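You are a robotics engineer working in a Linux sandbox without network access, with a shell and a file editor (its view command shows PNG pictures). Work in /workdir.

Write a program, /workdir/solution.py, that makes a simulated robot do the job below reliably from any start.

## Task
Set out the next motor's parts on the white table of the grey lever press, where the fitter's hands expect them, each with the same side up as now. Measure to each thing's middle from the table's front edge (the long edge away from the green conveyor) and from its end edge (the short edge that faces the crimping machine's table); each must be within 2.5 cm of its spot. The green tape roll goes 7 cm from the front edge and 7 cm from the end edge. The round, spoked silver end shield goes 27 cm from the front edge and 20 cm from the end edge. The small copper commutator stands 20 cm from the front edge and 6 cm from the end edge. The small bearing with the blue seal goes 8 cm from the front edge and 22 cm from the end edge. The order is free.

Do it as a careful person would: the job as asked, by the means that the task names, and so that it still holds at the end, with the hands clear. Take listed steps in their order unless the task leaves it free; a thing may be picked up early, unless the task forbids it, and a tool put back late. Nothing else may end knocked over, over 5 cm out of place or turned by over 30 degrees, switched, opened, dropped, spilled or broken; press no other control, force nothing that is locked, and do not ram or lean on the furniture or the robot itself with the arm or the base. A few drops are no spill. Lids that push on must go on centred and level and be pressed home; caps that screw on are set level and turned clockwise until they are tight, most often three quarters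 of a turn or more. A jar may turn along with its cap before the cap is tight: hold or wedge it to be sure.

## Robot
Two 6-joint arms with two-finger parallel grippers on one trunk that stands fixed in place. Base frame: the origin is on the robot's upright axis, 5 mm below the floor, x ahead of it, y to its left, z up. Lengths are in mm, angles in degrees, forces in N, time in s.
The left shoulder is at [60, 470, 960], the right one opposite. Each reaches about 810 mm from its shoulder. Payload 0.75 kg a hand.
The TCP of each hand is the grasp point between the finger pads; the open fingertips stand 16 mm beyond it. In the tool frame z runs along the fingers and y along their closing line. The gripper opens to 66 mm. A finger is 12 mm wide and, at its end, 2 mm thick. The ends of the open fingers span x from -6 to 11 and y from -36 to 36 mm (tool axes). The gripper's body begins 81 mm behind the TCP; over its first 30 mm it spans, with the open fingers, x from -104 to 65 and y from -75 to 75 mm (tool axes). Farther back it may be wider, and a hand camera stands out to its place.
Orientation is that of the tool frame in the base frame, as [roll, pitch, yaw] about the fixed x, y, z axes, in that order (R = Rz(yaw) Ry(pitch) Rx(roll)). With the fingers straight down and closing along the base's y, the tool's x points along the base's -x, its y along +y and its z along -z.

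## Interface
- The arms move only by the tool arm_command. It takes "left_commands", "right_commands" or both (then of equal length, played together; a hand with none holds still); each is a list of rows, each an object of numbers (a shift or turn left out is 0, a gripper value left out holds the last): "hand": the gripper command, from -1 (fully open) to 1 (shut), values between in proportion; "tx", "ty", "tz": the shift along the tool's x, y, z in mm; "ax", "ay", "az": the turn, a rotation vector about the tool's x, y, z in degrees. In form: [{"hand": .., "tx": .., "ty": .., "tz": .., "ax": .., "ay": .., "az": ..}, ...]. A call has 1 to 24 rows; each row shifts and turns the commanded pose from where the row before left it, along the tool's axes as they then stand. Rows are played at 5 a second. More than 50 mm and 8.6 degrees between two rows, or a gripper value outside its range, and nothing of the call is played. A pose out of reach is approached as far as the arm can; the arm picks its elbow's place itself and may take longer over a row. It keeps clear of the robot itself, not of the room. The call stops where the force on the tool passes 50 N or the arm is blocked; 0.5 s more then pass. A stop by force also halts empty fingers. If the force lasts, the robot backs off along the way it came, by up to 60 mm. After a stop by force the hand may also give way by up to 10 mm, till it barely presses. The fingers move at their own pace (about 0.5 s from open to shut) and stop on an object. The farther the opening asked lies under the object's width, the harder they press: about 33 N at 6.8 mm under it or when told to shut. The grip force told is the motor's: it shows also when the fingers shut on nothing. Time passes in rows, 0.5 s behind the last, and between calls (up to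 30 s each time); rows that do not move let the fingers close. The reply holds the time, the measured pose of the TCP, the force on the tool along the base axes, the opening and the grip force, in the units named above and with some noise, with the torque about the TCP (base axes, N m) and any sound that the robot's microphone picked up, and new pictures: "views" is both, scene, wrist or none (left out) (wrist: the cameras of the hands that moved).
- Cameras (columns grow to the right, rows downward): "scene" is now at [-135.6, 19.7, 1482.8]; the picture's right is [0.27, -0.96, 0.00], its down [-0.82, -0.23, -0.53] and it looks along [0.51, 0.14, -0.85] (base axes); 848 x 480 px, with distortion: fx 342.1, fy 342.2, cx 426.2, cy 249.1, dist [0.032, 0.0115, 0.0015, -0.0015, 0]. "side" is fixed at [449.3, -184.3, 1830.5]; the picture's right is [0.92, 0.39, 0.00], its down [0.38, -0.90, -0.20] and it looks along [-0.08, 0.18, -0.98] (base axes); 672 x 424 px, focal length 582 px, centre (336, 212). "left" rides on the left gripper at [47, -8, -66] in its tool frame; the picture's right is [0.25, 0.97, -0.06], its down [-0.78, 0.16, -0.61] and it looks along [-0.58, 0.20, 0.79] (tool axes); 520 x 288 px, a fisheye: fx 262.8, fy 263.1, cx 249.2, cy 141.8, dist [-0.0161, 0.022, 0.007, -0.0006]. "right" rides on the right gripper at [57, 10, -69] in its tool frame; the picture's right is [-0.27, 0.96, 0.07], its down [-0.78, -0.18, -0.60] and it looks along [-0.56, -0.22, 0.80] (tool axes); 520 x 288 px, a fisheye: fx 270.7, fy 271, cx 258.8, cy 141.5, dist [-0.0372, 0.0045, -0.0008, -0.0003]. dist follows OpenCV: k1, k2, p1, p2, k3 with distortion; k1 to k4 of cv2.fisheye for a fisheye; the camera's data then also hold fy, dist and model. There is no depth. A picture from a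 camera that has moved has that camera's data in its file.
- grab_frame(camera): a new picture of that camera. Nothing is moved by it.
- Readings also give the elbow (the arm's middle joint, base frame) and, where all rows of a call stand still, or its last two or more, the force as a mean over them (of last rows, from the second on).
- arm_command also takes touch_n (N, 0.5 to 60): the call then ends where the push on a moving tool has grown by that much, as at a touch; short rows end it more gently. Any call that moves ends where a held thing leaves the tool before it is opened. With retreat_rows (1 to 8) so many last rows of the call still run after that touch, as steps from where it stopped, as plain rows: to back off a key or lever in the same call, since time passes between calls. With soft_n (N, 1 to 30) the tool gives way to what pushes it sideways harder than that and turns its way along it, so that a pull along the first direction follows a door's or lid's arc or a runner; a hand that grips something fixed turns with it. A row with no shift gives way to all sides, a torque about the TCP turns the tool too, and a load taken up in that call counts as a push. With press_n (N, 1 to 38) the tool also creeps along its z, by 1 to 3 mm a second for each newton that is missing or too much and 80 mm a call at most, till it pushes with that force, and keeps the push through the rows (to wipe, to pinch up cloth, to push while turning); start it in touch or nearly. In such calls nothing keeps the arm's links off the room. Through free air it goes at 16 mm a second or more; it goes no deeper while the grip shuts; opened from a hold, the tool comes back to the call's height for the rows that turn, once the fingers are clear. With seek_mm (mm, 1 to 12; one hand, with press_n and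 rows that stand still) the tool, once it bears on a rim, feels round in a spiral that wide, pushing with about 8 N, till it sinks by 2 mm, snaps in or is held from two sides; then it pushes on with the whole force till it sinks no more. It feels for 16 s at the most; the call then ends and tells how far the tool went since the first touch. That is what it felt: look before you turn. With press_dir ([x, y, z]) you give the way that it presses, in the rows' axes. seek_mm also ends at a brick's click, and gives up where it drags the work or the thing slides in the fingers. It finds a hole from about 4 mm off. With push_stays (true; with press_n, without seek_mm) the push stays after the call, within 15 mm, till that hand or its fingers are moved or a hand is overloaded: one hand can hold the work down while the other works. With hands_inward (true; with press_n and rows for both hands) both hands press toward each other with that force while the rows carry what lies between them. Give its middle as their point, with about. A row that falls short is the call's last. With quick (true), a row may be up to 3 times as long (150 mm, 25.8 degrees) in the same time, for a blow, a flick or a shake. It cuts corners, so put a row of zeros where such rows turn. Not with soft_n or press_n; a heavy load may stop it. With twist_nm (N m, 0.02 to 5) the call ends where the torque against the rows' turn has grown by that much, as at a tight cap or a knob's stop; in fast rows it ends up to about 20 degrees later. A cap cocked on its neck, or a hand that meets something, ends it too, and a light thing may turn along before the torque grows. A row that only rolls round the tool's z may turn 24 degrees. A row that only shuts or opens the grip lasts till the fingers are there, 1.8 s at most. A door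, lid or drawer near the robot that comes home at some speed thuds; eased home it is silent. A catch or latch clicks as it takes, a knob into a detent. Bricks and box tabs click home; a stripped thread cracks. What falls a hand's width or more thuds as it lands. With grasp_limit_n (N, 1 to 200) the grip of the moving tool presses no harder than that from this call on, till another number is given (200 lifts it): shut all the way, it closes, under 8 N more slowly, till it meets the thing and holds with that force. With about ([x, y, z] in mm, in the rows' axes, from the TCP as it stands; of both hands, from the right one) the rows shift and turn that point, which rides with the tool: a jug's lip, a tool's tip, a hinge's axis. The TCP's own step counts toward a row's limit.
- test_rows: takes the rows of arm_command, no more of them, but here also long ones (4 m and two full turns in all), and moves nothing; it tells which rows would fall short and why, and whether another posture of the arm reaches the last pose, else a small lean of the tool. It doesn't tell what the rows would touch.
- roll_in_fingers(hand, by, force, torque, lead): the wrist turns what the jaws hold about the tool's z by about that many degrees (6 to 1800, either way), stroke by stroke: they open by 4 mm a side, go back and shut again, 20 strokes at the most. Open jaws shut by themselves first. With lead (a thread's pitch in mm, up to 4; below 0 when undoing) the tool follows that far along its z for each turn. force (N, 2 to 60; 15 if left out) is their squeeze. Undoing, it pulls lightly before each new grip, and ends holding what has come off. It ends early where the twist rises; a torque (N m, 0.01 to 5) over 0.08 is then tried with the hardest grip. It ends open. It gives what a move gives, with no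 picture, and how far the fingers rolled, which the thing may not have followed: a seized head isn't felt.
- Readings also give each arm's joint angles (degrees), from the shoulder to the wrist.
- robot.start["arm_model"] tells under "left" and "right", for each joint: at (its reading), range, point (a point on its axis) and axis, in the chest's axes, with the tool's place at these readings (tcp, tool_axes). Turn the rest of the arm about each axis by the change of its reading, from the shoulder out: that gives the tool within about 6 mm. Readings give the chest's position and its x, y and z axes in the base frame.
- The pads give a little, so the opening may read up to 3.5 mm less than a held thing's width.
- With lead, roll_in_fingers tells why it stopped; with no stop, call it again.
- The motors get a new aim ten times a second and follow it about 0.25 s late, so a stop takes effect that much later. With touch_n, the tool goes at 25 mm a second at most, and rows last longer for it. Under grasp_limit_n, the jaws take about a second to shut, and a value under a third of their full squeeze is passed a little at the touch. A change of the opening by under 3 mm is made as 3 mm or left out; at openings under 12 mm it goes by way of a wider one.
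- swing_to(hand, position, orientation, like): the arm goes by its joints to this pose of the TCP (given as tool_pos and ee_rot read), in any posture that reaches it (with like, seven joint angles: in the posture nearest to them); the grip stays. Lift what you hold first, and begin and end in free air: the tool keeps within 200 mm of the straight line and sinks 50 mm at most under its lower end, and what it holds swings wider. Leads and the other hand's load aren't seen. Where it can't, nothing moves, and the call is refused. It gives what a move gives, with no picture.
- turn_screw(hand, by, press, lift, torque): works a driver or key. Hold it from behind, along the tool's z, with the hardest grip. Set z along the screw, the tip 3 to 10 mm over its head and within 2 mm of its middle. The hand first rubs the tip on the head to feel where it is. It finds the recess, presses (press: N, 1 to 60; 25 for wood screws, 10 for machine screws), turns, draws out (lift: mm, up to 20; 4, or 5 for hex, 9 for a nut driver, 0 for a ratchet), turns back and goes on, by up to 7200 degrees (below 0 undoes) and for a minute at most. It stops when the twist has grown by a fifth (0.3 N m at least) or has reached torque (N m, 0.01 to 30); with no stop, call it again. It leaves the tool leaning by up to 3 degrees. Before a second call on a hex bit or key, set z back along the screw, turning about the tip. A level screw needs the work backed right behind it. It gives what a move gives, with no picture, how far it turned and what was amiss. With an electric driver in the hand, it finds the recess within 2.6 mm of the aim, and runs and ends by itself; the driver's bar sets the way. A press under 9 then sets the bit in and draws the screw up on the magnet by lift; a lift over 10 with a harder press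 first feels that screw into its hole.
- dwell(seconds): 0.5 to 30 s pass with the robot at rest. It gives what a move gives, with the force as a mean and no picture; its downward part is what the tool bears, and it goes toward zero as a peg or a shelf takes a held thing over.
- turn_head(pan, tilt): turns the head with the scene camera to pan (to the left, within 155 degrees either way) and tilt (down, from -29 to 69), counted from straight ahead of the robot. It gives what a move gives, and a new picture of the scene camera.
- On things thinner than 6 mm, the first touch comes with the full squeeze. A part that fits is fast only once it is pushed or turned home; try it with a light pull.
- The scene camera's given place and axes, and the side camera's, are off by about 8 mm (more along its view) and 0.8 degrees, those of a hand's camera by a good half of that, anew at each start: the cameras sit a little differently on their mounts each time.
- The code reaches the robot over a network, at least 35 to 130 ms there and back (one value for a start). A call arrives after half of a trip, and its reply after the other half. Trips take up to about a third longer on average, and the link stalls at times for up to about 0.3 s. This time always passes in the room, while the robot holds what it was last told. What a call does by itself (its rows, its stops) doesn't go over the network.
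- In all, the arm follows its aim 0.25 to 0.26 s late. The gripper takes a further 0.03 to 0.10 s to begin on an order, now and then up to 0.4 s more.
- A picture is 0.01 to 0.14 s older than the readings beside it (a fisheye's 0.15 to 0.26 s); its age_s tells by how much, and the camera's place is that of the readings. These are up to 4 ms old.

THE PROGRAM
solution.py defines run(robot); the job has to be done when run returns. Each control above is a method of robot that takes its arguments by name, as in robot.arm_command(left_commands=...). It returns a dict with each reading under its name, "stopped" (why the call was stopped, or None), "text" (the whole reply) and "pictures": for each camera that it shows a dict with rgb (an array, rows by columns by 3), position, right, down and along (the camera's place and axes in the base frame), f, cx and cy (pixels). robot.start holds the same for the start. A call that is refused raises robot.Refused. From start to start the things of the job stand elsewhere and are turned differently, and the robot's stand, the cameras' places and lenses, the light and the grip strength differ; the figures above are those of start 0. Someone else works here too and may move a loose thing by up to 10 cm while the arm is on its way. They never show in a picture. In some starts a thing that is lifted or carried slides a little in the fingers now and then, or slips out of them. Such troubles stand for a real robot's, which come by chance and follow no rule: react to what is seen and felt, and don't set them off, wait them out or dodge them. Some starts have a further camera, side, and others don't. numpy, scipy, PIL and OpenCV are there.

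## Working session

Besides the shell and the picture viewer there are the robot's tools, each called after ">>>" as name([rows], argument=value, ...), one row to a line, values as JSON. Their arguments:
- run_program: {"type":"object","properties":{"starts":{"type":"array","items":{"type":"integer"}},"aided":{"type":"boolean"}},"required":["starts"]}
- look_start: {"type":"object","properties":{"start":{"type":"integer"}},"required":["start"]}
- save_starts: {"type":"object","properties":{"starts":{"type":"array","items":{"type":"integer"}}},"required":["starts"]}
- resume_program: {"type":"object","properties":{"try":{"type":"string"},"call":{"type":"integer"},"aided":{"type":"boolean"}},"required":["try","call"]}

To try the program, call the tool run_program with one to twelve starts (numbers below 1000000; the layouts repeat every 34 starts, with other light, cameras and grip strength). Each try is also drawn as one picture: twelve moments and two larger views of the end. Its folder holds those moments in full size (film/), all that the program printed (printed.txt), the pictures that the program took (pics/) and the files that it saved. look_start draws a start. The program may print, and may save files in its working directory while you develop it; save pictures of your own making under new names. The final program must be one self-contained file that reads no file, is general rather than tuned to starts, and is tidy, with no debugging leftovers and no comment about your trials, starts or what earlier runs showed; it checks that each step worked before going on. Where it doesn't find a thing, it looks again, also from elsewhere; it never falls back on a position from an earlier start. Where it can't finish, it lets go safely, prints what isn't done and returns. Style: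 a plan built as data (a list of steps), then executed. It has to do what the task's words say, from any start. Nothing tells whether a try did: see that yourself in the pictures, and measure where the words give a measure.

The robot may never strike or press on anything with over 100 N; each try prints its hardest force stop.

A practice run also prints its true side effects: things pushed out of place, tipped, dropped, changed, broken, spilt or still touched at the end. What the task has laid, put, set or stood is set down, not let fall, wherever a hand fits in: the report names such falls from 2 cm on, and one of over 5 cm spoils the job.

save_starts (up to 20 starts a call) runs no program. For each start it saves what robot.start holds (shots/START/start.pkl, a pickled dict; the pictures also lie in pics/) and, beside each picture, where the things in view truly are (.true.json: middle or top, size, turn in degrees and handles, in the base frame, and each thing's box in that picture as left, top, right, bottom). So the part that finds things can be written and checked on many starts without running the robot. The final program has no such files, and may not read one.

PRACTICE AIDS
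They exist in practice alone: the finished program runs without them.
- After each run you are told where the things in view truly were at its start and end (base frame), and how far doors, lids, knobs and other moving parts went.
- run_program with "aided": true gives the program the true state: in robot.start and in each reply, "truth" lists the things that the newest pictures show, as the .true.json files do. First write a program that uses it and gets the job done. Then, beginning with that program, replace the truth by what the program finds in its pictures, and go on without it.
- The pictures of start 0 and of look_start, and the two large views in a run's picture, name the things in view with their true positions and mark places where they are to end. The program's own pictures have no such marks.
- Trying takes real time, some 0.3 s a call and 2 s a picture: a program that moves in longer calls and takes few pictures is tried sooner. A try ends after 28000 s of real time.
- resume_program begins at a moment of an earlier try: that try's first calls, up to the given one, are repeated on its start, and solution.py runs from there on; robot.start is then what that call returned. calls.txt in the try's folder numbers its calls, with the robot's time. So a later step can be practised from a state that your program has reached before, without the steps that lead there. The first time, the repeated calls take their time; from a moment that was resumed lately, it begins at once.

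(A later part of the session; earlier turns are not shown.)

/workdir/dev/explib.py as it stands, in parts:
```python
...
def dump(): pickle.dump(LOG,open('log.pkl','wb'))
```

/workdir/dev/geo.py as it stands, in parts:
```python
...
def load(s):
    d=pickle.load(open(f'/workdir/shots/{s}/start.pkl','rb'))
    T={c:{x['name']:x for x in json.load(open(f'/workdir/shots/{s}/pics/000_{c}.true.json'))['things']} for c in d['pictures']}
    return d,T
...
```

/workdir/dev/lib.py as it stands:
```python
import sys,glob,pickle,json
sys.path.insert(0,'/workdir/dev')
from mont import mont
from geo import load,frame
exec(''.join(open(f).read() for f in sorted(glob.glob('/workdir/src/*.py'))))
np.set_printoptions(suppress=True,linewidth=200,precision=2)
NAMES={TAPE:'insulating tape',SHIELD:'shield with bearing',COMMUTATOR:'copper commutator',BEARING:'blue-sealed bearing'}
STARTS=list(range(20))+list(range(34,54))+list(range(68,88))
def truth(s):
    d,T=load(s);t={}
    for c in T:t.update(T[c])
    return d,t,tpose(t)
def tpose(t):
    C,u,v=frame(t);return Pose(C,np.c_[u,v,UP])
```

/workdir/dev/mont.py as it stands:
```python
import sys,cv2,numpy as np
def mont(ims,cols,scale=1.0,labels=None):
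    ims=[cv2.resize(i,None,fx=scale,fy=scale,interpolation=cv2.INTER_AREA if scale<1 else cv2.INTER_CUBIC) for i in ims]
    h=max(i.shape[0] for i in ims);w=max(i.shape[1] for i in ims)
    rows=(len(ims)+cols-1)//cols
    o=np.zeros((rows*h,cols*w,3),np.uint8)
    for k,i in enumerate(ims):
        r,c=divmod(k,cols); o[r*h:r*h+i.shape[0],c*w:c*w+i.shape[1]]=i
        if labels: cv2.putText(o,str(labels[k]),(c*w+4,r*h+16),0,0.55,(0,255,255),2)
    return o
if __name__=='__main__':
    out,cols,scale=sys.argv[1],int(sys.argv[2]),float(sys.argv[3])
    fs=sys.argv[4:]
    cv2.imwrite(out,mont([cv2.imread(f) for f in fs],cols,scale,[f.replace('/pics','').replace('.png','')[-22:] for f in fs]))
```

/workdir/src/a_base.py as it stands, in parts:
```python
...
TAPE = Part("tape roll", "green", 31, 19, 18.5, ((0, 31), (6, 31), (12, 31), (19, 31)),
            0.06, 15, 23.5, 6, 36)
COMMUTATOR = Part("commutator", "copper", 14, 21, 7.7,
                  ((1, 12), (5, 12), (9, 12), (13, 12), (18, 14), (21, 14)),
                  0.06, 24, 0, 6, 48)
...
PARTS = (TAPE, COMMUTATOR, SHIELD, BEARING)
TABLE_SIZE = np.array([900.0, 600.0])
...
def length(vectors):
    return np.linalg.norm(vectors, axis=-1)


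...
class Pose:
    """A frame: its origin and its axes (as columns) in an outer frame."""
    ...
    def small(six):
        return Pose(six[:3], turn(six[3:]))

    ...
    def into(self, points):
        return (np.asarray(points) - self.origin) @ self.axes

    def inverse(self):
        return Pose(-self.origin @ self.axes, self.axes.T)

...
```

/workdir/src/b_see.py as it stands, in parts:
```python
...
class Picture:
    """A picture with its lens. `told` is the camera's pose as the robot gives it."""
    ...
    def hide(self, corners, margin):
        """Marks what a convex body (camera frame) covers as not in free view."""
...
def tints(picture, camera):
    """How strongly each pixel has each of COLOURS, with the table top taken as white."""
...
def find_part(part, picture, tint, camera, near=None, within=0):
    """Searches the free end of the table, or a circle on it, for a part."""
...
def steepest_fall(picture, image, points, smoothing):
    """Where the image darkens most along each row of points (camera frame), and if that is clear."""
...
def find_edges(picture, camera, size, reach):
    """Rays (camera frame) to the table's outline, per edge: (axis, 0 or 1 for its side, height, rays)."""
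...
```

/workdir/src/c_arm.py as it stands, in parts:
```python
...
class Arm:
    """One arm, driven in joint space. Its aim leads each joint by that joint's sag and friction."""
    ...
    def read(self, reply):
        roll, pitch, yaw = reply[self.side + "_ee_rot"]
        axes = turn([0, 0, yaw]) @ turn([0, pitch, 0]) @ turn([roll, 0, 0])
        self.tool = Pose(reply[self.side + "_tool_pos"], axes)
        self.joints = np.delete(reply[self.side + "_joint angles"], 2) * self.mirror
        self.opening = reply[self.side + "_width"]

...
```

>>> run_program(starts=[34,68,102,136], aided=true)

```text
start 34: the program ran to its end; ended at 102 s after 73 calls; force stops 0; side effects: none; picture: runs/006_start34/film.png
truly, at the start (base frame, mm): insulating tape middle [576.0, 142.0, 795.0], turned 104.0 degrees; lever press table top [541.0, 22.0, 785.0], turned -42.0 degrees; shield with bearing middle [595.0, -89.0, 795.0], turned -37.0 degrees; copper commutator middle [458.0, -55.0, 796.0], turned -132.0 degrees; blue-sealed bearing middle [489.0, 60.0, 790.0], turned 135.0 degrees; press-fit bearing middle [595.0, -89.0, 810.0], slid to 0.0 (shut 0.0, open 9.0); lever press ram middle [754.0, -145.0, 1050.0], slid to -0.0 (shut 0.0, open 60.0)
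truly, at the end (base frame, mm): insulating tape middle [576.0, 142.0, 795.0], turned 104.0 degrees; lever press table top [541.0, 22.0, 785.0], turned -42.0 degrees; shield with bearing middle [595.0, -89.0, 795.0], turned -37.0 degrees; copper commutator middle [458.0, -55.0, 796.0], turned -132.0 degrees; blue-sealed bearing middle [489.0, 60.0, 790.0], turned 135.0 degrees
truly, parts that move: press-fit bearing slides from 0 (shut) to 9 (open) mm: 0 at the start, 0 to 0 on the way, 0 at the end; lever press ram slides from 0 (shut) to 60 (open) mm: -0 at the start, -0 to -0 on the way, -0 at the end
7.8   -6.    52.3 -148.5] aim-q [-0.11, 0.01, -0.12, -0.1, 0.13, 0.1] err [ 2.1 -1.  -1.5]
left h170     q [ -40.4   19.2   86.6  -11.4   57.  -146.3] aim-q [-0.13, -0.16, -0.84, -0.13, 0.1, 0.12] err [ 2.1 -1.5 -0.8]
left h140     q [ -40.4   21.1   90.1  -12.1   51.9 -145. ] aim-q [-0.13, -0.24, -0.1, -0.16, -0.13, 0.07] err [ 1.6 -0.7 -3. ]
left h170     q [ -40.4   19.1   87.   -11.4   56.6 -146.3] aim-q [-0.13, -2.06, -1.24, 0.27, 0.5, -0.48] err [ 1.8 -1.  -1.5]
left h140     q [ -40.5   20.9   90.4  -12.1   51.7 -145.1] aim-q [-0.03, -0.04, -0.4, -0.16, 0.07, 0.17] err [ 0.8 -0.5 -2.6]
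left h170     q [ -39.4   42.    53.3  -20.3   55.3 -142.7] aim-q [0.26, -0.41, -1.04, -0.37, 0.32, 0.39] err [ 0.1 -1.8 -4.2]
left h140     q [ -39.2   43.2   57.   -22.    51.  -140.1] aim-q [0.06, -0.55, 0.12, 0.0, -0.36, -0.0] err [ 0.7 -1.  -4.3]
left h170     q [ -39.2   42.2   53.6  -20.5   55.2 -142.6] aim-q [-0.14, -2.61, -1.34, 0.23, 0.42, -0.31] err [ 0.9 -0.2 -8.1]
left h140     q [ -39.2   42.7   58.   -22.    50.3 -140.1] aim-q [-0.14, -0.05, -0.88, 0.0, 0.34, -0.0] err [ 0.2  0.2 -4. ]
left look     q [ -42.9   35.5   54.   -15.9   64.8 -147.2] aim-q [-0.2, -2.5, -1.35, 0.3, 0.68, -0.1] err [ 2.2 -1.2 -6.1]
left look     q [ -43.    36.9   64.7  -18.2   53.3 -142.9] aim-q [-0.1, -0.35, -0.29, 0.08, 0.02, 0.33] err [ 0.7 -0.8 -4.4]
left look     q [ -43.    40.    69.2  -20.2   46.5 -139.3] aim-q [-0.1, -0.53, -0.12, 0.01, -0.34, -0.06] err [ 0.1 -0.1 -5.9]
left look     q [ -43.    37.3   64.3  -18.    53.4 -142.7] aim-q [-0.1, -2.75, -0.89, 0.28, 0.32, -0.47] err [ 1.5 -1.6 -6.6]
left look     q [ -41.2   32.6   77.6  -34.7   38.2 -126.9] aim-q [0.25, -2.66, -0.14, -0.05, -0.2, 0.19] err [-0.6 -1.6 -7. ]
left look     q [ -48.7   42.9   49.2   -5.4   77.3 -152.4] aim-q [-0.12, -0.57, -0.55, 0.07, -0.07, -0.32] err [ 1.9 -1.1 -1.9]
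left look     q [ -44.4   45.7   45.6  -18.7   81.7 -109.5] aim-q [0.21, -0.47, -0.84, -0.3, 0.14, 0.18] err [ 0.7 -1.5 -2.5]
left look     q [ -38.    43.2   55.8  -21.7   52.5 -140.9] aim-q [0.12, -2.89, -0.0, 0.19, -0.33, -0.58] err [ 0.1 -1.3 -8.8]
left look     q [ -38.    45.4   60.8  -24.2   45.3 -136.8] aim-q [0.12, -0.41, -0.15, 0.17, -0.05, -0.27] err [ 0.  -1.2 -4.4]
left look     q [ -46.4   27.3   87.5  -22.1   41.3 -136. ] aim-q [-0.09, -2.63, 0.22, -0.17, -0.25, 0.39] err [ 1.2 -1.  -5.5]
left park     q [  -0.3  -26.7  117.9   -0.    87.8 -155.1] aim-q [0.43, -0.99, -0.05, 0.2, 0.4, -0.2] err [ 1.7 -0.9  3.4]

start 68: the program ran to its end; ended at 102 s after 73 calls; force stops 0; side effects: none; picture: runs/006_start68/film.png
truly, at the start (base frame, mm): insulating tape middle [576.0, 142.0, 795.0], turned 104.0 degrees; lever press table top [541.0, 22.0, 785.0], turned -42.0 degrees; shield with bearing middle [595.0, -89.0, 795.0], turned -37.0 degrees; copper commutator middle [458.0, -55.0, 796.0], turned -132.0 degrees; blue-sealed bearing middle [489.0, 60.0, 790.0], turned 135.0 degrees; press-fit bearing middle [595.0, -89.0, 810.0], slid to 0.0 (shut 0.0, open 9.0); lever press ram middle [754.0, -145.0, 1050.0], slid to -0.0 (shut 0.0, open 60.0)
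truly, at the end (base frame, mm): insulating tape middle [576.0, 142.0, 795.0], turned 104.0 degrees; lever press table top [541.0, 22.0, 785.0], turned -42.0 degrees; shield with bearing middle [595.0, -89.0, 795.0], turned -37.0 degrees; copper commutator middle [458.0, -55.0, 796.0], turned -132.0 degrees; blue-sealed bearing middle [489.0, 60.0, 790.0], turned 135.0 degrees
truly, parts that move: press-fit bearing slides from 0 (shut) to 9 (open) mm: 0 at the start, 0 to 0 on the way, 0 at the end; lever press ram slides from 0 (shut) to 60 (open) mm: -0 at the start, -0 to -0 on the way, -0 at the end
 -6.    52.5 -148.4] aim-q [-0.15, 0.02, -0.12, -0.1, -0.09, 0.01] err [ 1.5 -0.8 -1.2]
left h170     q [ -40.6   19.3   86.6  -11.2   56.9 -146.5] aim-q [0.05, -0.23, -0.85, -0.33, 0.18, 0.32] err [ 1.2 -2.9 -1.1]
left h140     q [ -40.6   21.    90.1  -11.9   52.  -145.4] aim-q [0.25, -0.11, -0.11, -0.36, -0.25, 0.47] err [ 0.  -1.3 -2.9]
left h170     q [ -40.6   19.4   86.5  -11.    57.1 -146.7] aim-q [0.25, -2.33, -0.75, -0.13, -0.02, -0.08] err [ 1.9 -1.8 -1.5]
left h140     q [ -40.5   21.1   90.1  -11.9   52.  -145.2] aim-q [0.15, -0.21, -0.11, -0.36, -0.25, 0.27] err [ 0.5 -1.2 -2.6]
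left h170     q [ -39.4   41.5   54.2  -20.4   54.9 -142.4] aim-q [0.25, 0.11, -1.94, -0.27, 0.69, 0.09] err [-1.2 -0.9 -3.5]
left h140     q [ -39.4   43.    57.2  -21.7   50.8 -140.1] aim-q [0.25, -0.32, -0.09, -0.3, -0.18, 0.01] err [ 0.  -1.5 -3.6]
left h170     q [ -39.2   42.2   53.6  -20.4   55.  -142.4] aim-q [0.05, -2.59, -1.34, 0.13, 0.59, -0.51] err [ 1.7 -0.4 -7.6]
left h140     q [ -39.2   43.1   57.3  -22.1   50.8 -139.8] aim-q [-0.15, -0.42, -0.19, 0.1, -0.18, -0.29] err [ 0.4 -0.6 -4.1]
left look     q [ -43.    35.8   53.4  -15.7   65.5 -147.1] aim-q [-0.11, -2.78, -0.74, 0.09, -0.04, -0.2] err [ 2.1 -1.3 -5.8]
left look     q [ -43.    37.    64.4  -17.9   53.7 -142.7] aim-q [-0.11, -0.42, -0.0, -0.22, -0.4, 0.14] err [ 0.9 -0.7 -3.6]
left look     q [ -43.    40.    68.9  -20.1   46.7 -139.3] aim-q [-0.11, -0.5, 0.16, -0.09, -0.55, -0.06] err [ 0.9 -0.8 -3.9]
left look     q [ -43.    37.5   64.1  -17.8   53.7 -142.9] aim-q [-0.11, -2.92, -0.7, 0.08, -0.0, -0.26] err [ 1.7 -1.3 -6.6]
left look     q [ -41.3   32.6   77.4  -34.4   38.2 -127.1] aim-q [0.34, -2.63, 0.04, -0.36, -0.22, 0.41] err [-0.9 -2.8 -6.6]
left look     q [ -48.5   42.5   50.    -5.7   76.7 -152.2] aim-q [-0.33, -0.14, -1.36, 0.37, 0.51, -0.52] err [ 2.3  0.2 -2.5]
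left look     q [ -44.3   45.4   46.1  -18.9   81.2 -109.3] aim-q [0.1, -0.14, -1.34, -0.1, 0.61, -0.01] err [ 1.4 -1.2 -1.8]
left look     q [ -38.    43.    56.3  -21.6   52.1 -140.8] aim-q [0.1, -2.66, -0.51, 0.08, 0.05, -0.67] err [ 0.  -0.4 -9.1]
left look     q [ -38.    45.7   60.   -23.7   46.2 -137.3] aim-q [0.1, -0.68, 0.63, -0.33, -0.97, 0.24] err [ 0.6 -0.8 -3.9]
left look     q [ -46.1   27.1   87.9  -22.5   41.3 -135.1] aim-q [-0.41, -2.4, -0.2, 0.22, -0.26, -0.5] err [ 2.1  1.8 -5.4]
left park     q [  -0.3  -26.5  117.9    0.1   87.6 -155.3] aim-q [0.37, -1.2, -0.02, 0.1, 0.58, 0.0] err [ 3.2 -0.6  3.4]

start 102: the program ran to its end; ended at 104 s after 73 calls; force stops 0; side effects: none; picture: runs/006_start102/film.png
truly, at the start (base frame, mm): insulating tape middle [576.0, 142.0, 795.0], turned 104.0 degrees; lever press table top [541.0, 22.0, 785.0], turned -42.0 degrees; shield with bearing middle [595.0, -89.0, 795.0], turned -37.0 degrees; copper commutator middle [458.0, -55.0, 796.0], turned -132.0 degrees; blue-sealed bearing middle [489.0, 60.0, 790.0], turned 135.0 degrees; press-fit bearing middle [595.0, -89.0, 810.0], slid to 0.0 (shut 0.0, open 9.0)
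truly, at the end (base frame, mm): insulating tape middle [576.0, 142.0, 795.0], turned 104.0 degrees; lever press table top [541.0, 22.0, 785.0], turned -42.0 degrees; shield with bearing middle [595.0, -89.0, 795.0], turned -37.0 degrees; copper commutator middle [458.0, -55.0, 796.0], turned -132.0 degrees; blue-sealed bearing middle [489.0, 60.0, 790.0], turned 135.0 degrees
truly, parts that move: press-fit bearing slides from 0 (shut) to 9 (open) mm: 0 at the start, 0 to 0 on the way, 0 at the end; lever press ram slides from 0 (shut) to 60 (open) mm: -0 at the start, -0 to -0 on the way, -0 at the end
7.5   -5.9   52.7 -148.5] aim-q [-0.12, -0.02, 0.2, -0.2, -0.26, 0.1] err [ 2.1 -0.8 -0.7]
left h170     q [ -40.4   19.2   86.5  -11.3   57.  -146.3] aim-q [-0.14, -0.18, -0.7, -0.23, 0.09, 0.12] err [ 2.7 -1.4  0.2]
left h140     q [ -40.4   21.2   89.9  -12.    51.9 -145. ] aim-q [-0.14, -0.36, 0.15, -0.26, -0.15, 0.08] err [ 2.2 -1.1 -3.1]
left h170     q [ -40.4   19.4   86.6  -11.2   56.9 -146.3] aim-q [-0.14, -2.38, -0.8, 0.07, 0.19, -0.48] err [ 2.3 -1.3 -2.5]
left h140     q [ -40.5   21.2   90.   -11.9   51.8 -145.1] aim-q [-0.04, -0.36, 0.05, -0.36, -0.05, 0.18] err [ 1.5 -1.3 -3.3]
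left h170     q [ -39.6   41.9   53.1  -20.1   55.6 -142.9] aim-q [0.46, -0.36, -0.74, -0.58, -0.03, 0.61] err [-0.7 -2.6 -2.3]
left h140     q [ -39.4   42.8   57.5  -21.8   50.9 -140.3] aim-q [0.26, -0.19, -0.29, -0.21, -0.31, 0.22] err [-0.8 -1.4 -3.1]
left h170     q [ -39.2   42.2   53.4  -20.6   55.4 -142.4] aim-q [0.06, -2.66, -1.04, 0.32, 0.17, -0.49] err [ 1. -1. -6.]
left h140     q [ -39.4   42.5   57.6  -21.7   50.4 -140.4] aim-q [0.06, -0.21, -0.39, -0.31, 0.19, 0.32] err [ 0.3 -1.5  0.1]
left look     q [ -43.2   35.6   53.6  -15.4   65.1 -147.4] aim-q [0.09, -2.65, -0.85, -0.21, 0.34, 0.11] err [ 1.4 -2.4 -5.1]
left look     q [ -43.1   37.1   64.1  -18.2   53.7 -142.5] aim-q [0.19, -0.59, 0.38, 0.07, -0.42, -0.05] err [ 0.2 -3.  -3.5]
left look     q [ -43.1   40.    69.1  -20.4   46.3 -139. ] aim-q [0.19, -0.56, 0.05, 0.2, -0.17, -0.34] err [-0.1 -2.  -4. ]
left look     q [ -43.    37.5   64.   -17.7   53.7 -142.9] aim-q [0.09, -2.99, -0.52, -0.03, -0.02, -0.25] err [ 2.  -1.6 -6.3]
left look     q [ -41.1   32.5   77.7  -34.8   38.2 -126.6] aim-q [0.14, -2.59, -0.19, 0.03, -0.22, -0.08] err [-0.4 -0.9 -7.1]
left look     q [ -48.7   42.8   49.3   -5.4   77.1 -152.8] aim-q [-0.13, -0.52, -0.54, 0.07, 0.08, 0.09] err [ 2.1 -1.4 -1.4]
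left look     q [ -44.4   45.7   45.5  -18.8   81.6 -109.4] aim-q [0.2, -0.52, -0.61, -0.2, 0.18, 0.1] err [ 1.5 -2.  -2.2]
left look     q [ -38.1   43.3   55.4  -21.2   52.7 -141.6] aim-q [0.21, -3.04, 0.5, -0.33, -0.57, 0.14] err [ 0.1 -1.8 -8. ]
left look     q [ -38.1   45.5   60.4  -24.1   45.8 -136.9] aim-q [0.21, -0.55, 0.33, 0.06, -0.59, -0.14] err [-0.4 -1.8 -3.4]
left look     q [ -46.3   27.4   87.3  -22.1   41.5 -135.9] aim-q [-0.2, -2.76, 0.46, -0.18, -0.47, 0.3] err [ 2.5 -0.9 -5.1]
left park     q [  -0.   -26.8  118.1   -0.1   87.7 -154.8] aim-q [0.13, -0.92, -0.23, 0.3, 0.52, -0.5] err [ 0.8 -0.3  2.9]

start 136: the program ran to its end; ended at 101 s after 73 calls; force stops 0; side effects: none; picture: runs/006_start136/film.png
truly, at the start (base frame, mm): insulating tape middle [576.0, 142.0, 795.0], turned 104.0 degrees; lever press table top [541.0, 22.0, 785.0], turned -42.0 degrees; shield with bearing middle [595.0, -89.0, 795.0], turned -37.0 degrees; copper commutator middle [458.0, -55.0, 796.0], turned -132.0 degrees; blue-sealed bearing middle [489.0, 60.0, 790.0], turned 135.0 degrees; press-fit bearing middle [595.0, -89.0, 810.0], slid to 0.0 (shut 0.0, open 9.0); lever press ram middle [754.0, -145.0, 1050.0], slid to -0.0 (shut 0.0, open 60.0)
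truly, at the end (base frame, mm): insulating tape middle [576.0, 142.0, 795.0], turned 104.0 degrees; lever press table top [541.0, 22.0, 785.0], turned -42.0 degrees; shield with bearing middle [595.0, -89.0, 795.0], turned -37.0 degrees; copper commutator middle [458.0, -55.0, 796.0], turned -132.0 degrees; blue-sealed bearing middle [489.0, 60.0, 790.0], turned 135.0 degrees
truly, parts that move: press-fit bearing slides from 0 (shut) to 9 (open) mm: 0 at the start, 0 to 0 on the way, 0 at the end; lever press ram slides from 0 (shut) to 60 (open) mm: -0 at the start, -0 to -0 on the way, -0 at the end
53.  -148.1] aim-q [-0.34, 0.22, 0.2, -0.0, -0.6, -0.29] err [ 2.  -0.6  0.9]
left h170     q [ -40.3   19.1   87.5  -11.4   56.1 -146.1] aim-q [-0.25, -0.05, -1.72, -0.13, 0.97, -0.08] err [ 1.8  0.7 -4. ]
left h140     q [ -40.3   21.    90.5  -12.5   51.6 -144.5] aim-q [-0.25, -0.12, -0.48, 0.24, 0.14, -0.42] err [ 0.9 -0.3 -3.8]
left h170     q [ -40.3   19.4   86.7  -11.2   56.8 -146.4] aim-q [-0.25, -2.35, -0.92, 0.07, 0.27, -0.38] err [ 3.  -0.6 -2.8]
left h140     q [ -40.3   21.    90.3  -12.2   51.8 -144.7] aim-q [-0.25, -0.12, -0.28, -0.06, -0.06, -0.22] err [ 1.6  0.  -2.9]
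left h170     q [ -39.4   42.    53.3  -20.4   55.3 -142.4] aim-q [0.25, -0.41, -0.99, -0.28, 0.27, 0.11] err [ 0.5 -2.2 -3.3]
left h140     q [ -39.3   43.3   56.6  -21.5   51.5 -140.5] aim-q [0.15, -0.64, 0.55, -0.51, -0.9, 0.42] err [ 0.8 -0.9 -3.3]
left h170     q [ -39.1   42.6   53.   -20.3   55.7 -142.7] aim-q [-0.05, -3.01, -0.69, 0.02, -0.13, -0.19] err [ 2.3  0.1 -8.5]
left h140     q [ -39.1   42.5   57.2  -21.9   50.8 -140. ] aim-q [-0.25, -1.84, -0.05, -0.11, -0.2, -0.08] err [ 2.  -0.1  1.9]
left look     q [ -42.9   35.5   52.9  -15.5   65.7 -147.2] aim-q [-0.21, -2.51, -0.19, -0.11, -0.27, -0.09] err [ 3.1 -0.7 -0.5]
left look     q [ -43.    36.9   64.4  -18.2   53.7 -142.4] aim-q [-0.11, -0.34, 0.04, 0.07, -0.42, -0.15] err [ 0.8 -0.9 -2.4]
left look     q [ -42.9   39.9   69.1  -20.4   46.5 -138.8] aim-q [-0.21, -0.41, 0.0, 0.2, -0.37, -0.54] err [ 0.3 -1.  -3.9]
left look     q [ -42.9   37.3   64.4  -18.3   53.6 -142.3] aim-q [-0.21, -2.74, -0.96, 0.57, 0.08, -0.85] err [ 0.7 -1.  -7. ]
left look     q [ -40.9   32.8   77.3  -34.7   38.4 -126.3] aim-q [-0.06, -2.84, 0.17, -0.07, -0.43, -0.38] err [ 2.  -0.8 -7. ]
left look     q [ -48.6   42.5   50.2   -5.4   76.4 -152.4] aim-q [-0.24, -0.17, -1.5, 0.07, 0.78, -0.31] err [ 2.7 -0.1 -3.2]
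left look     q [ -44.3   45.7   45.6  -18.7   81.8 -109.5] aim-q [0.1, -0.47, -0.78, -0.3, -0.01, 0.2] err [ 1.4 -0.5 -2.7]
left look     q [ -38.    43.8   54.7  -21.2   53.  -141.4] aim-q [0.11, -3.49, 1.14, -0.33, -0.87, -0.06] err [ 2.1 -1.9 -9.7]
left look     q [ -37.8   45.7   60.5  -24.2   45.5 -136.8] aim-q [-0.09, -0.7, 0.18, 0.16, -0.29, -0.24] err [ 1.7 -0.2 -5.3]
left look     q [ -46.1   27.2   87.2  -22.5   41.5 -135.6] aim-q [-0.41, -2.51, 0.52, 0.21, -0.48, 0.01] err [ 4.1 -0.5 -3.1]
left park     q [  -0.4  -26.8  117.7    0.1   88.1 -155.4] aim-q [0.5, -0.9, 0.19, 0.1, 0.08, 0.1] err [ 1.1 -1.2  4.8]
```

```bash
cd /workdir && cat > dev/t4.py <<'E'
import re,glob,numpy as np
np.set_printoptions(suppress=True,linewidth=200,precision=2)
D=[]
for f in sorted(glob.glob('runs/006_*/printed.txt')):
    pq=None
    for l in open(f):
        m=re.match(r'(\w+) (\w+)\s+q \[(.*?)\] aim-q \[(.*?)\] err \[(.*?)\]',l)
        if not m: continue
        q=np.array(m[3].split(),float);e=np.array(m[4].split(','),float)
        if m[2] in('in','swing'): print(f[5:18],m[1],m[2],e,m[5])
        else: D.append((f,m[1],q,e,q-pq))
        pq=q
Q=np.array([d[2] for d in D]);E=np.array([d[3] for d in D]);V=np.array([d[4] for d in D])
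r=np.radians(Q);up=np.sin(r[:,1]+.196);fo=np.sin(r[:,1]+r[:,2]);to=np.sin(r[:,1]+r[:,2])*np.cos(r[:,4])+np.cos(r[:,1]+r[:,2])*np.sin(r[:,4])*np.cos(r[:,3])
for j,B in [(0,[]),(1,[up,fo,to]),(2,[fo,to]),(3,[]),(4,[to]),(5,[])]:
    k=abs(V[:,j])>1.2;s=np.sign(V[:,j])
    A=np.column_stack(B+[s]+([s*up] if j==1 else []))[k];c=np.linalg.lstsq(A,E[k,j],rcond=None)[0];res=E[k,j]-A@c
    print(j,c,res.std())
    if j in(1,2):
        g=np.array([d[0]+d[1] for d in D])[k];print('   per arm friction dev',np.array([(res*s[k])[g==x].mean() for x in sorted(set(g))]),'sag dev',np.array([(res)[g==x].mean() for x in sorted(set(g))]))
E
python3 dev/t4.py
cat > dev/t5.py <<'E'
exec(open('/workdir/dev/lib.py').read())
class R: pass
def outline(g):
    # per finger: back edge end, tip+x, tip-x, far edge end
    return np.array([(g[0],g[1],-14),(g[2],g[3],g[8]),(g[2],g[7],g[8]),(g[4],g[7],g[8]),(g[5],g[6],-19)])
g0=np.array([11,14,7.5,1,-2,-7,0,0,16.])
def segs(g,w):
    o=outline(g);out=[]
    for sg in(-1,1):
        P=(o+[0,w/2,0])*[1,sg,1]
        for a,b,n in((0,1,10),(2,3,5),(3,4,10)): out.append((P[a],P[b],n,P.mean(0)))
    return out
def meas(pic,m,g,w,reach):
    out=[]
    for i,(a,b,n,c) in enumerate(segs(g,w)):
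        a,b,c=m.into([a,b,c]);nn=np.cross(a,b);nn/=length(nn);nn*=np.sign(nn@c)
        P=np.linspace(a,b,n+2)[1:-1,None]+np.arange(-reach,reach,.1)[:,None]*nn
        r,ok=steepest_fall(pic,pic.rgb.mean(-1),P,4);out.append(r[ok])
    return out
def res(m,g,w,M):
    o=[]
    for (a,b,n,c),r in zip(segs(g,w),M):
        a,b=m.into([a,b]);nn=np.cross(a,b);o+=list(r@nn/length(nn))
    return np.array(o)
sets=[]
for f in sorted(glob.glob('runs/006_*/log.pkl')):
    L=pickle.load(open(f,'rb'));R.start=L[0][2]
    for h in('right','left'):
        a=Arm(R,h);m=a.tool.inverse()@Picture(R.start['pictures'][h]).told
        pics=[Picture(o['pictures'][h]) for n,k,o in L if n=='grab_frame' and k['camera']==h]
        sets.append((m,[pics[2],pics[8]]))
for s,h in [(12,'left'),(17,'left'),(8,'left'),(46,'left'),(51,'left'),(42,'left'),(80,'left'),(85,'left'),(76,'left'),(14,'right'),(39,'right'),(48,'right'),(82,'right'),(73,'right')]:
    R.start=load(s)[0];p=Picture(R.start['pictures'][h]);sets.append((Arm(R,h).tool.inverse()@p.told,[p]))
x=np.r_[g0,np.zeros(3*len(sets))]
mm=lambda x,i:Pose(sets[i][0].origin+x[9+3*i:12+3*i],sets[i][0].axes)
for reach in(10,7,4,2,2):
    M=[[meas(p,mm(x,i),x[:9],66,reach) for p in ps] for i,(m,ps) in enumerate(sets)]
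    o=least_squares(lambda x:np.concatenate([res(mm(x,i),x[:9],66,k)/.3 for i in range(len(sets)) for k in M[i]]+[x[9:]/4,[x[7]*5,(x[8]-16)*.3]]),x,loss='soft_l1');x=o.x
    print(x[:9],np.median(abs(o.fun))*.3,len(o.fun))
print(x[9:].reshape(-1,3).T)
pickle.dump([mm(x,i).origin for i in range(8)],open('dev/mounts.pkl','wb'))
E
python3 dev/t5.py
```

```text
006_start102/ right in [-0.15 -1.11 -0.18  0.56 -0.48  0.27] -0.3 -0.8  3. 
006_start102/ right swing [-0.05 -1.11 -0.28  0.06 -0.48  0.17] -0.3  0.1  3. 
006_start102/ left in [-0.02 -1.12 -0.25 -0.06 -0.5  -0.47] -0.4  0.2  2.8
006_start102/ left swing [-0.02 -1.12 -0.25 -0.06 -0.5  -0.27] -0.4  0.1  2.8
006_start136/ right in [-0.36 -0.9  -0.45  0.46 -0.31 -0.24] -1.   0.   2.8
006_start136/ right swing [ 0.14 -0.9  -0.45 -0.04 -0.21  0.36] -0.5 -0.5  2.9
006_start136/ left in [ 0.56 -1.   -0.14 -0.46 -0.63  0.54] -1.2 -1.2  4.1
006_start136/ left swing [ 0.16 -1.   -0.14 -0.06 -0.13  0.04]  1.  -1.   4.1
006_start34/p right in [-0.15 -1.38  0.11  0.46 -0.7   0.07] 0.6 0.  2.9
006_start34/p right swing [-0.15 -1.18 -0.19  0.36 -0.2  -0.03] 1.  0.3 3. 
006_start34/p left in [-0.01 -1.5   0.03  0.34 -0.41 -0.07]  0.3 -2.8  2.6
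006_start34/p left swing [-0.01 -1.2  -0.07  0.04 -0.21  0.03]  0.7 -1.7  3.5
006_start68/p right in [ 0.01 -1.07  0.06  0.26 -0.76  0.26]  0.3 -0.9  4.3
006_start68/p right swing [ 0.01 -1.07  0.06  0.16 -0.36 -0.04] 1.6 0.2 4.5
006_start68/p left in [ 0.25 -1.28  0.14  0.44 -0.63  0.23] -0.5 -4.1  4.2
006_start68/p left swing [ 0.15 -1.28 -0.06  0.14 -0.03  0.03]  0.7 -3.   3.3
0 [0.14] 0.1774624465115789
1 [-1.31 -0.72  0.1   0.75  0.6 ] 0.1924420722517722
   per arm friction dev [-0.01  0.04  0.05 -0.08 -0.04  0.02  0.07 -0.07] sag dev [-0.03  0.03  0.05 -0.13  0.04 -0.02  0.09 -0.05]
2 [-0.39 -0.03  0.48] 0.39637310796154124
   per arm friction dev [-0.08  0.03  0.06 -0.03 -0.08  0.05 -0.    0.05] sag dev [ 0.04 -0.09 -0.01  0.18 -0.18  0.   -0.17  0.21]
3 [0.13] 0.18441514718130228
4 [-0.08  0.22] 0.2943510675469181
5 [0.13] 0.26197200179917285
[ 14.17  17.66   8.36   3.36  -1.15 -14.18   3.56  -0.04  16.37] 0.09118120971790403 1483
[ 14.32  17.3    8.23   3.55  -1.11 -14.3    3.69  -0.05  16.63] 0.07823082248672616 1481
[ 14.42  16.99   8.19   3.61  -1.1  -14.39   3.75  -0.05  16.64] 0.09141056813826327 1470
[ 14.52  16.59   8.24   3.51  -1.09 -14.37   3.75  -0.05  16.62] 0.08908146164447935 1445
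[ 14.46  16.76   8.27   3.4   -1.09 -14.39   3.76  -0.05  16.61] 0.09564777051396113 1446
[[ 3.14 -1.46  4.23 -5.57 -2.31 -5.81  0.65 -6.55 -0.12  5.69  1.75  0.18 -2.86 -1.06 -0.19 -6.16  1.95 -3.58  2.54  6.2   1.94  4.33]
 [-0.76 -3.17  0.36 -0.88 -1.62 -2.87  0.79  4.26  0.45  0.61  1.53  0.46  2.91 -5.68  2.31 -3.82 -6.35 -1.13 -0.83 -0.18 -7.2   1.2 ]
 [-8.07  3.2  -7.1   8.31  2.44 -0.31 -1.59  6.91  4.02 -2.44 -2.74  2.3   3.36  0.21  0.23  3.93 -3.05 -2.96 -4.31 -1.02 -3.79  1.64]]
```

```bash
cd /workdir && cat > src/d_fingers.py <<'E'
# ---------------------------------------------------------------- hand cameras

# Edges of a finger that its hand's camera sees in outline; y counts from the pad.
FINGER_EDGES = np.array([[(13.7, 16.8, -14.6), (7.5, 3.4, 16)],
                         [(7.5, 0, 16), (-1.9, 0, 16)],
                         [(-1.9, 0, 16), (-15.2, 3.8, -19.6)]])
FINGER_HULL = np.array([(7.5, 0, 16), (7.5, 3.4, 16), (-1.9, 0, 16), (-30, 7, -60), (22, 36, -50), (-10, 50, -68)])


def on_finger(points, side, opening):
    return (points + [0, opening / 2, 0]) * [1, side, 1]


def fit_mount(picture, mount, opening):
    """The camera's true pose on the hand, from the fingers' outline; None if too little of it shows."""
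    fingers = [on_finger(FINGER_EDGES, side, opening) for side in (-1, 1)]
    grey, place = picture.rgb.mean(axis=-1), mount.origin

    def normal(edge, eye):
        across = np.cross(*(edge - eye))
        return across / length(across)

    def misfit(eye):
        return np.concatenate([rays @ normal(edge, eye) / 0.3 for edge, rays in seen] + [(eye - mount.origin) / 5])

    for reach in (12, 8, 4, 2):
        seen = []
        for finger in fingers:
            for edge in finger:
                inward = normal(edge, place) * np.sign(normal(edge, place) @ (finger.mean(axis=(0, 1)) - place))
                rays = np.linspace(*edge, 12)[1:-1, None] + np.arange(-reach, reach, 0.1)[:, None] * inward - place
                rays, clear = steepest_fall(picture, grey, rays @ mount.axes, 4)
                seen.append((edge, rays[clear] @ mount.axes.T))
        place = least_squares(misfit, place, loss="cauchy", f_scale=reach / 2).x
    fitting = np.reshape([np.sum(abs(rays @ normal(edge, place)) < 0.5) for edge, rays in seen], (2, 3))
    return Pose(place, mount.axes) if ((fitting >= 4).sum(axis=1) >= 2).all() and fitting.sum() >= 36 else None


E
cat > dev/t6.py <<'E'
exec(open('/workdir/dev/lib.py').read())
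class R: pass
_,t,TP=truth(0)
OUT=[]
for f in sorted(glob.glob('runs/006_*/log.pkl')):
    L=pickle.load(open(f,'rb'));R.start=L[0][2]
    for h in('right','left'):
        a=Arm(R,h);m=a.tool.inverse()@Picture(R.start['pictures'][h]).told
        shots=[]
        for n,k,o in L:
            if h+'_tool_pos' in o: a.read(o)
            if n=='grab_frame' and k['camera']==h: shots.append((Picture(o['pictures'][h]),a.tool,a.joints))
        ms=[fit_mount(p,m,66) for p,_,_ in shots];O=np.array([x.origin for x in ms if x]);m=Pose(np.median(O,0),m.axes)
        print(f,h,len(O),O.std(0))
        for pic,tool,q in shots:
            for sg in(-1,1): pic.hide(m.into(on_finger(FINGER_HULL,sg,66)),3)
            x=np.zeros(6);C=lambda x:TP.inverse()@tool@Pose.small(x)@m
            for reach in(0,25,8):
                ti=tints(pic,C(x));S={p:find_part(p,pic,ti,C(x),TP.into(t[NAMES[p]]['centre'])[:2],50) for p in PARTS}
                S={p:s for p,s in S.items() if s and s.shown>.9}
                Ed=find_edges(pic,C(x),TABLE_SIZE,reach) if reach else []
                top=lambda p:np.r_[TP.into(t[NAMES[p]]['centre'])[:2],{TAPE:20,COMMUTATOR:22}.get(p,p.height)]
                def res(x):
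                    c=C(x);r=[x[:3]/15,x[3:]/5]
                    for p,s in S.items():
                        P=c.into(top(p));r.append((P-s.point/length(s.point)*length(P))/.6)
                    for ax,sd,hh,rays in Ed:
                        d=rays@c.axes.T;r.append((c.origin[ax]+d[:,ax]*(hh-c.origin[2])/d[:,2]-sd*TABLE_SIZE[ax])/1.5)
                    return np.concatenate(r)
                o=least_squares(res,x,loss='soft_l1');x=o.x
            sd=np.sqrt(np.diag(np.linalg.inv(o.jac.T@o.jac)))
            sc={p.name[0]:round(length(C(x).into(top(p)))/length(s.point),3).item() for p,s in S.items()}
            OUT.append((f,h,q,tool.axes,x,sd))
            if '102' in f or '136' in f: print('  ',(tool.axes@x[:3]).round(1),x[3:].round(1),sd[:3].max().round(1),sc,sum(len(e[3]) for e in Ed))
pickle.dump(OUT,open('dev/err.pkl','wb'))
E
python3 dev/t6.py
```

```text
runs/006_start102/log.pkl right 9 [0.05 0.02 0.08]
   [ 5.3 -1.2 -1.2] [ 2.5 -2.   3.2] 3.1 {'c': 1.071, 'b': 0.98} 43
   [ 5.5 -4.  -1.4] [ 2.7 -1.5  4. ] 1.7 {'c': 1.075, 'b': 0.97} 26
   [ 3.9 -7.4 -0.9] [1.9 0.2 4. ] 1.8 {'c': 1.073, 'b': 0.985} 11
   [ 4.9 -3.6 -1.1] [ 2.7 -1.5  3.8] 1.8 {'c': 1.078, 'b': 0.975} 27
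   [ 3.6 -7.5 -1.4] [1.5 0.8 4.2] 2.7 {'c': 1.084, 'b': 0.98} 11
   [ 2.3 -4.  -0.4] [ 2.4 -1.6  2.5] 1.7 {'c': 1.076, 'e': 0.979} 30
   [ 3.9 -2.4  2.6] [3.2 0.  2.8] 2.7 {'c': 1.093, 'b': 0.966} 35
   [ 4.6 -2.4  1.3] [ 2.3 -1.2  3.1] 2.5 {'c': 1.088, 'b': 0.976} 25
   [ 2.2 -8.2 -2.8] [1.3 0.9 4.9] 2.8 {'c': 1.048, 'b': 0.982} 16
   [-2.1 -2.8 -4.3] [ 1.6 -1.6  3. ] 11.6 {} 28
runs/006_start102/log.pkl left 9 [0.03 0.01 0.05]
   [-1.2 -3.8  2.1] [ 3.2 -0.3  2. ] 2.9 {'c': 1.085, 'b': 0.988} 40
   [-0.1 -5.4  0.1] [ 1.5 -0.7  2.5] 1.7 {'c': 1.093, 'b': 0.969} 24
   [-2.7 -6.7 -1. ] [ 1.  -0.5  3.2] 1.8 {'c': 1.092, 'b': 0.965} 12
   [-0.5 -5.8 -0.3] [ 1.7 -0.8  2.5] 1.7 {'c': 1.095, 'b': 0.971} 23
   [-2.7 -6.1 -2.5] [ 0.2 -1.   3.1] 2.4 {'c': 1.078, 'b': 0.962} 13
   [-3.4 -2.   1.9] [3.8 1.2 0.7] 12.1 {} 34
   [-1.  -8.2 -1.1] [ 2.  -3.9  1.3] 1.9 {'e': 0.965, 'b': 0.986} 25
   [-2.9 -3.4 -4.8] [ 1.6 -0.3  2.3] 2.8 {'c': 1.059, 'b': 0.958} 16
   [-5.1 -6.2 -3.7] [ 1.5 -0.3  3. ] 2.1 {'c': 1.056, 'b': 0.96} 15
   [-3.1 -0.7  2.1] [1.9 2.1 2.1] 11.5 {} 29
runs/006_start136/log.pkl right 7 [0.02 0.02 0.03]
   [ 5.4 -1.9 -0.9] [ 2.3 -1.7  3.5] 2.9 {'c': 1.09, 'b': 0.98} 41
   [ 6.  -3.6 -1.9] [ 2.6 -1.6  4.4] 1.5 {'c': 1.09, 'b': 0.979} 36
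   [ 5.4 -4.7 -0.1] [ 2.1 -1.2  4.4] 1.3 {'c': 1.092, 'b': 0.978} 27
   [ 6.4 -3.9 -1.4] [ 2.7 -1.5  4.3] 1.5 {'c': 1.086, 'b': 0.977} 36
   [ 7.3 -3.4  0.6] [ 1.9 -1.   4.8] 2.0 {'c': 1.106, 'b': 0.983} 22
   [-1.5 -4.3 -0.3] [ 1.5 -1.1  2.4] 4.9 {'e': 0.99} 28
   [-2.2  0.5  5.2] [ 1.7 -1.1  1.7] 11.7 {'c': 1.131} 44
   [ 4.  -4.4  1.9] [ 1.7 -0.8  3.7] 1.9 {'c': 1.093, 'b': 0.987} 39
   [ 5.4 -3.3  1.1] [ 2.  -1.1  3.6] 1.8 {'c': 1.096, 'b': 0.984} 21
   [-2.1 -3.9 -1. ] [ 0.5 -1.1  3.3] 5.4 {'e': 1.003} 25
runs/006_start136/log.pkl left 9 [0.01 0.01 0.01]
   [-1.3 -3.8  0.3] [3.6 0.6 1.7] 3.2 {'c': 1.079, 'b': 0.979} 46
   [-1.4 -6.3  1. ] [ 2.1 -0.2  2.6] 1.7 {'c': 1.095, 'b': 0.975} 27
   [-2.9 -6.4 -0.7] [1.2 0.1 3.1] 1.7 {'c': 1.091, 'b': 0.959} 14
   [-1.5 -6.2  0.5] [ 2.2 -0.2  2.7] 1.7 {'c': 1.095, 'b': 0.98} 27
   [-2.9 -6.2 -2.5] [ 0.1 -0.6  2.9] 2.3 {'c': 1.083, 'b': 0.965} 14
   [-4.1 -3.1  1.3] [4.2 1.6 0.9] 12.1 {} 34
   [-0.7 -8.2 -1.4] [ 2.3 -3.3  1.1] 1.8 {'e': 0.967, 'b': 0.987} 26
   [-3.1 -4.2 -3.8] [1.9 0.2 2.5] 2.8 {'c': 1.068, 'b': 0.965} 17
   [-5.3 -6.8 -3.6] [1.6 0.  2.9] 2.1 {'c': 1.062, 'b': 0.961} 9
   [-3.6 -1.7  1.6] [2.1 2.3 2.2] 11.7 {} 32
runs/006_start34/log.pkl right 8 [0.02 0.01 0.04]
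runs/006_start34/log.pkl left 9 [0.03 0.01 0.04]
runs/006_start68/log.pkl right 6 [0.1  0.03 0.03]
runs/006_start68/log.pkl left 9 [0.02 0.01 0.04]
```

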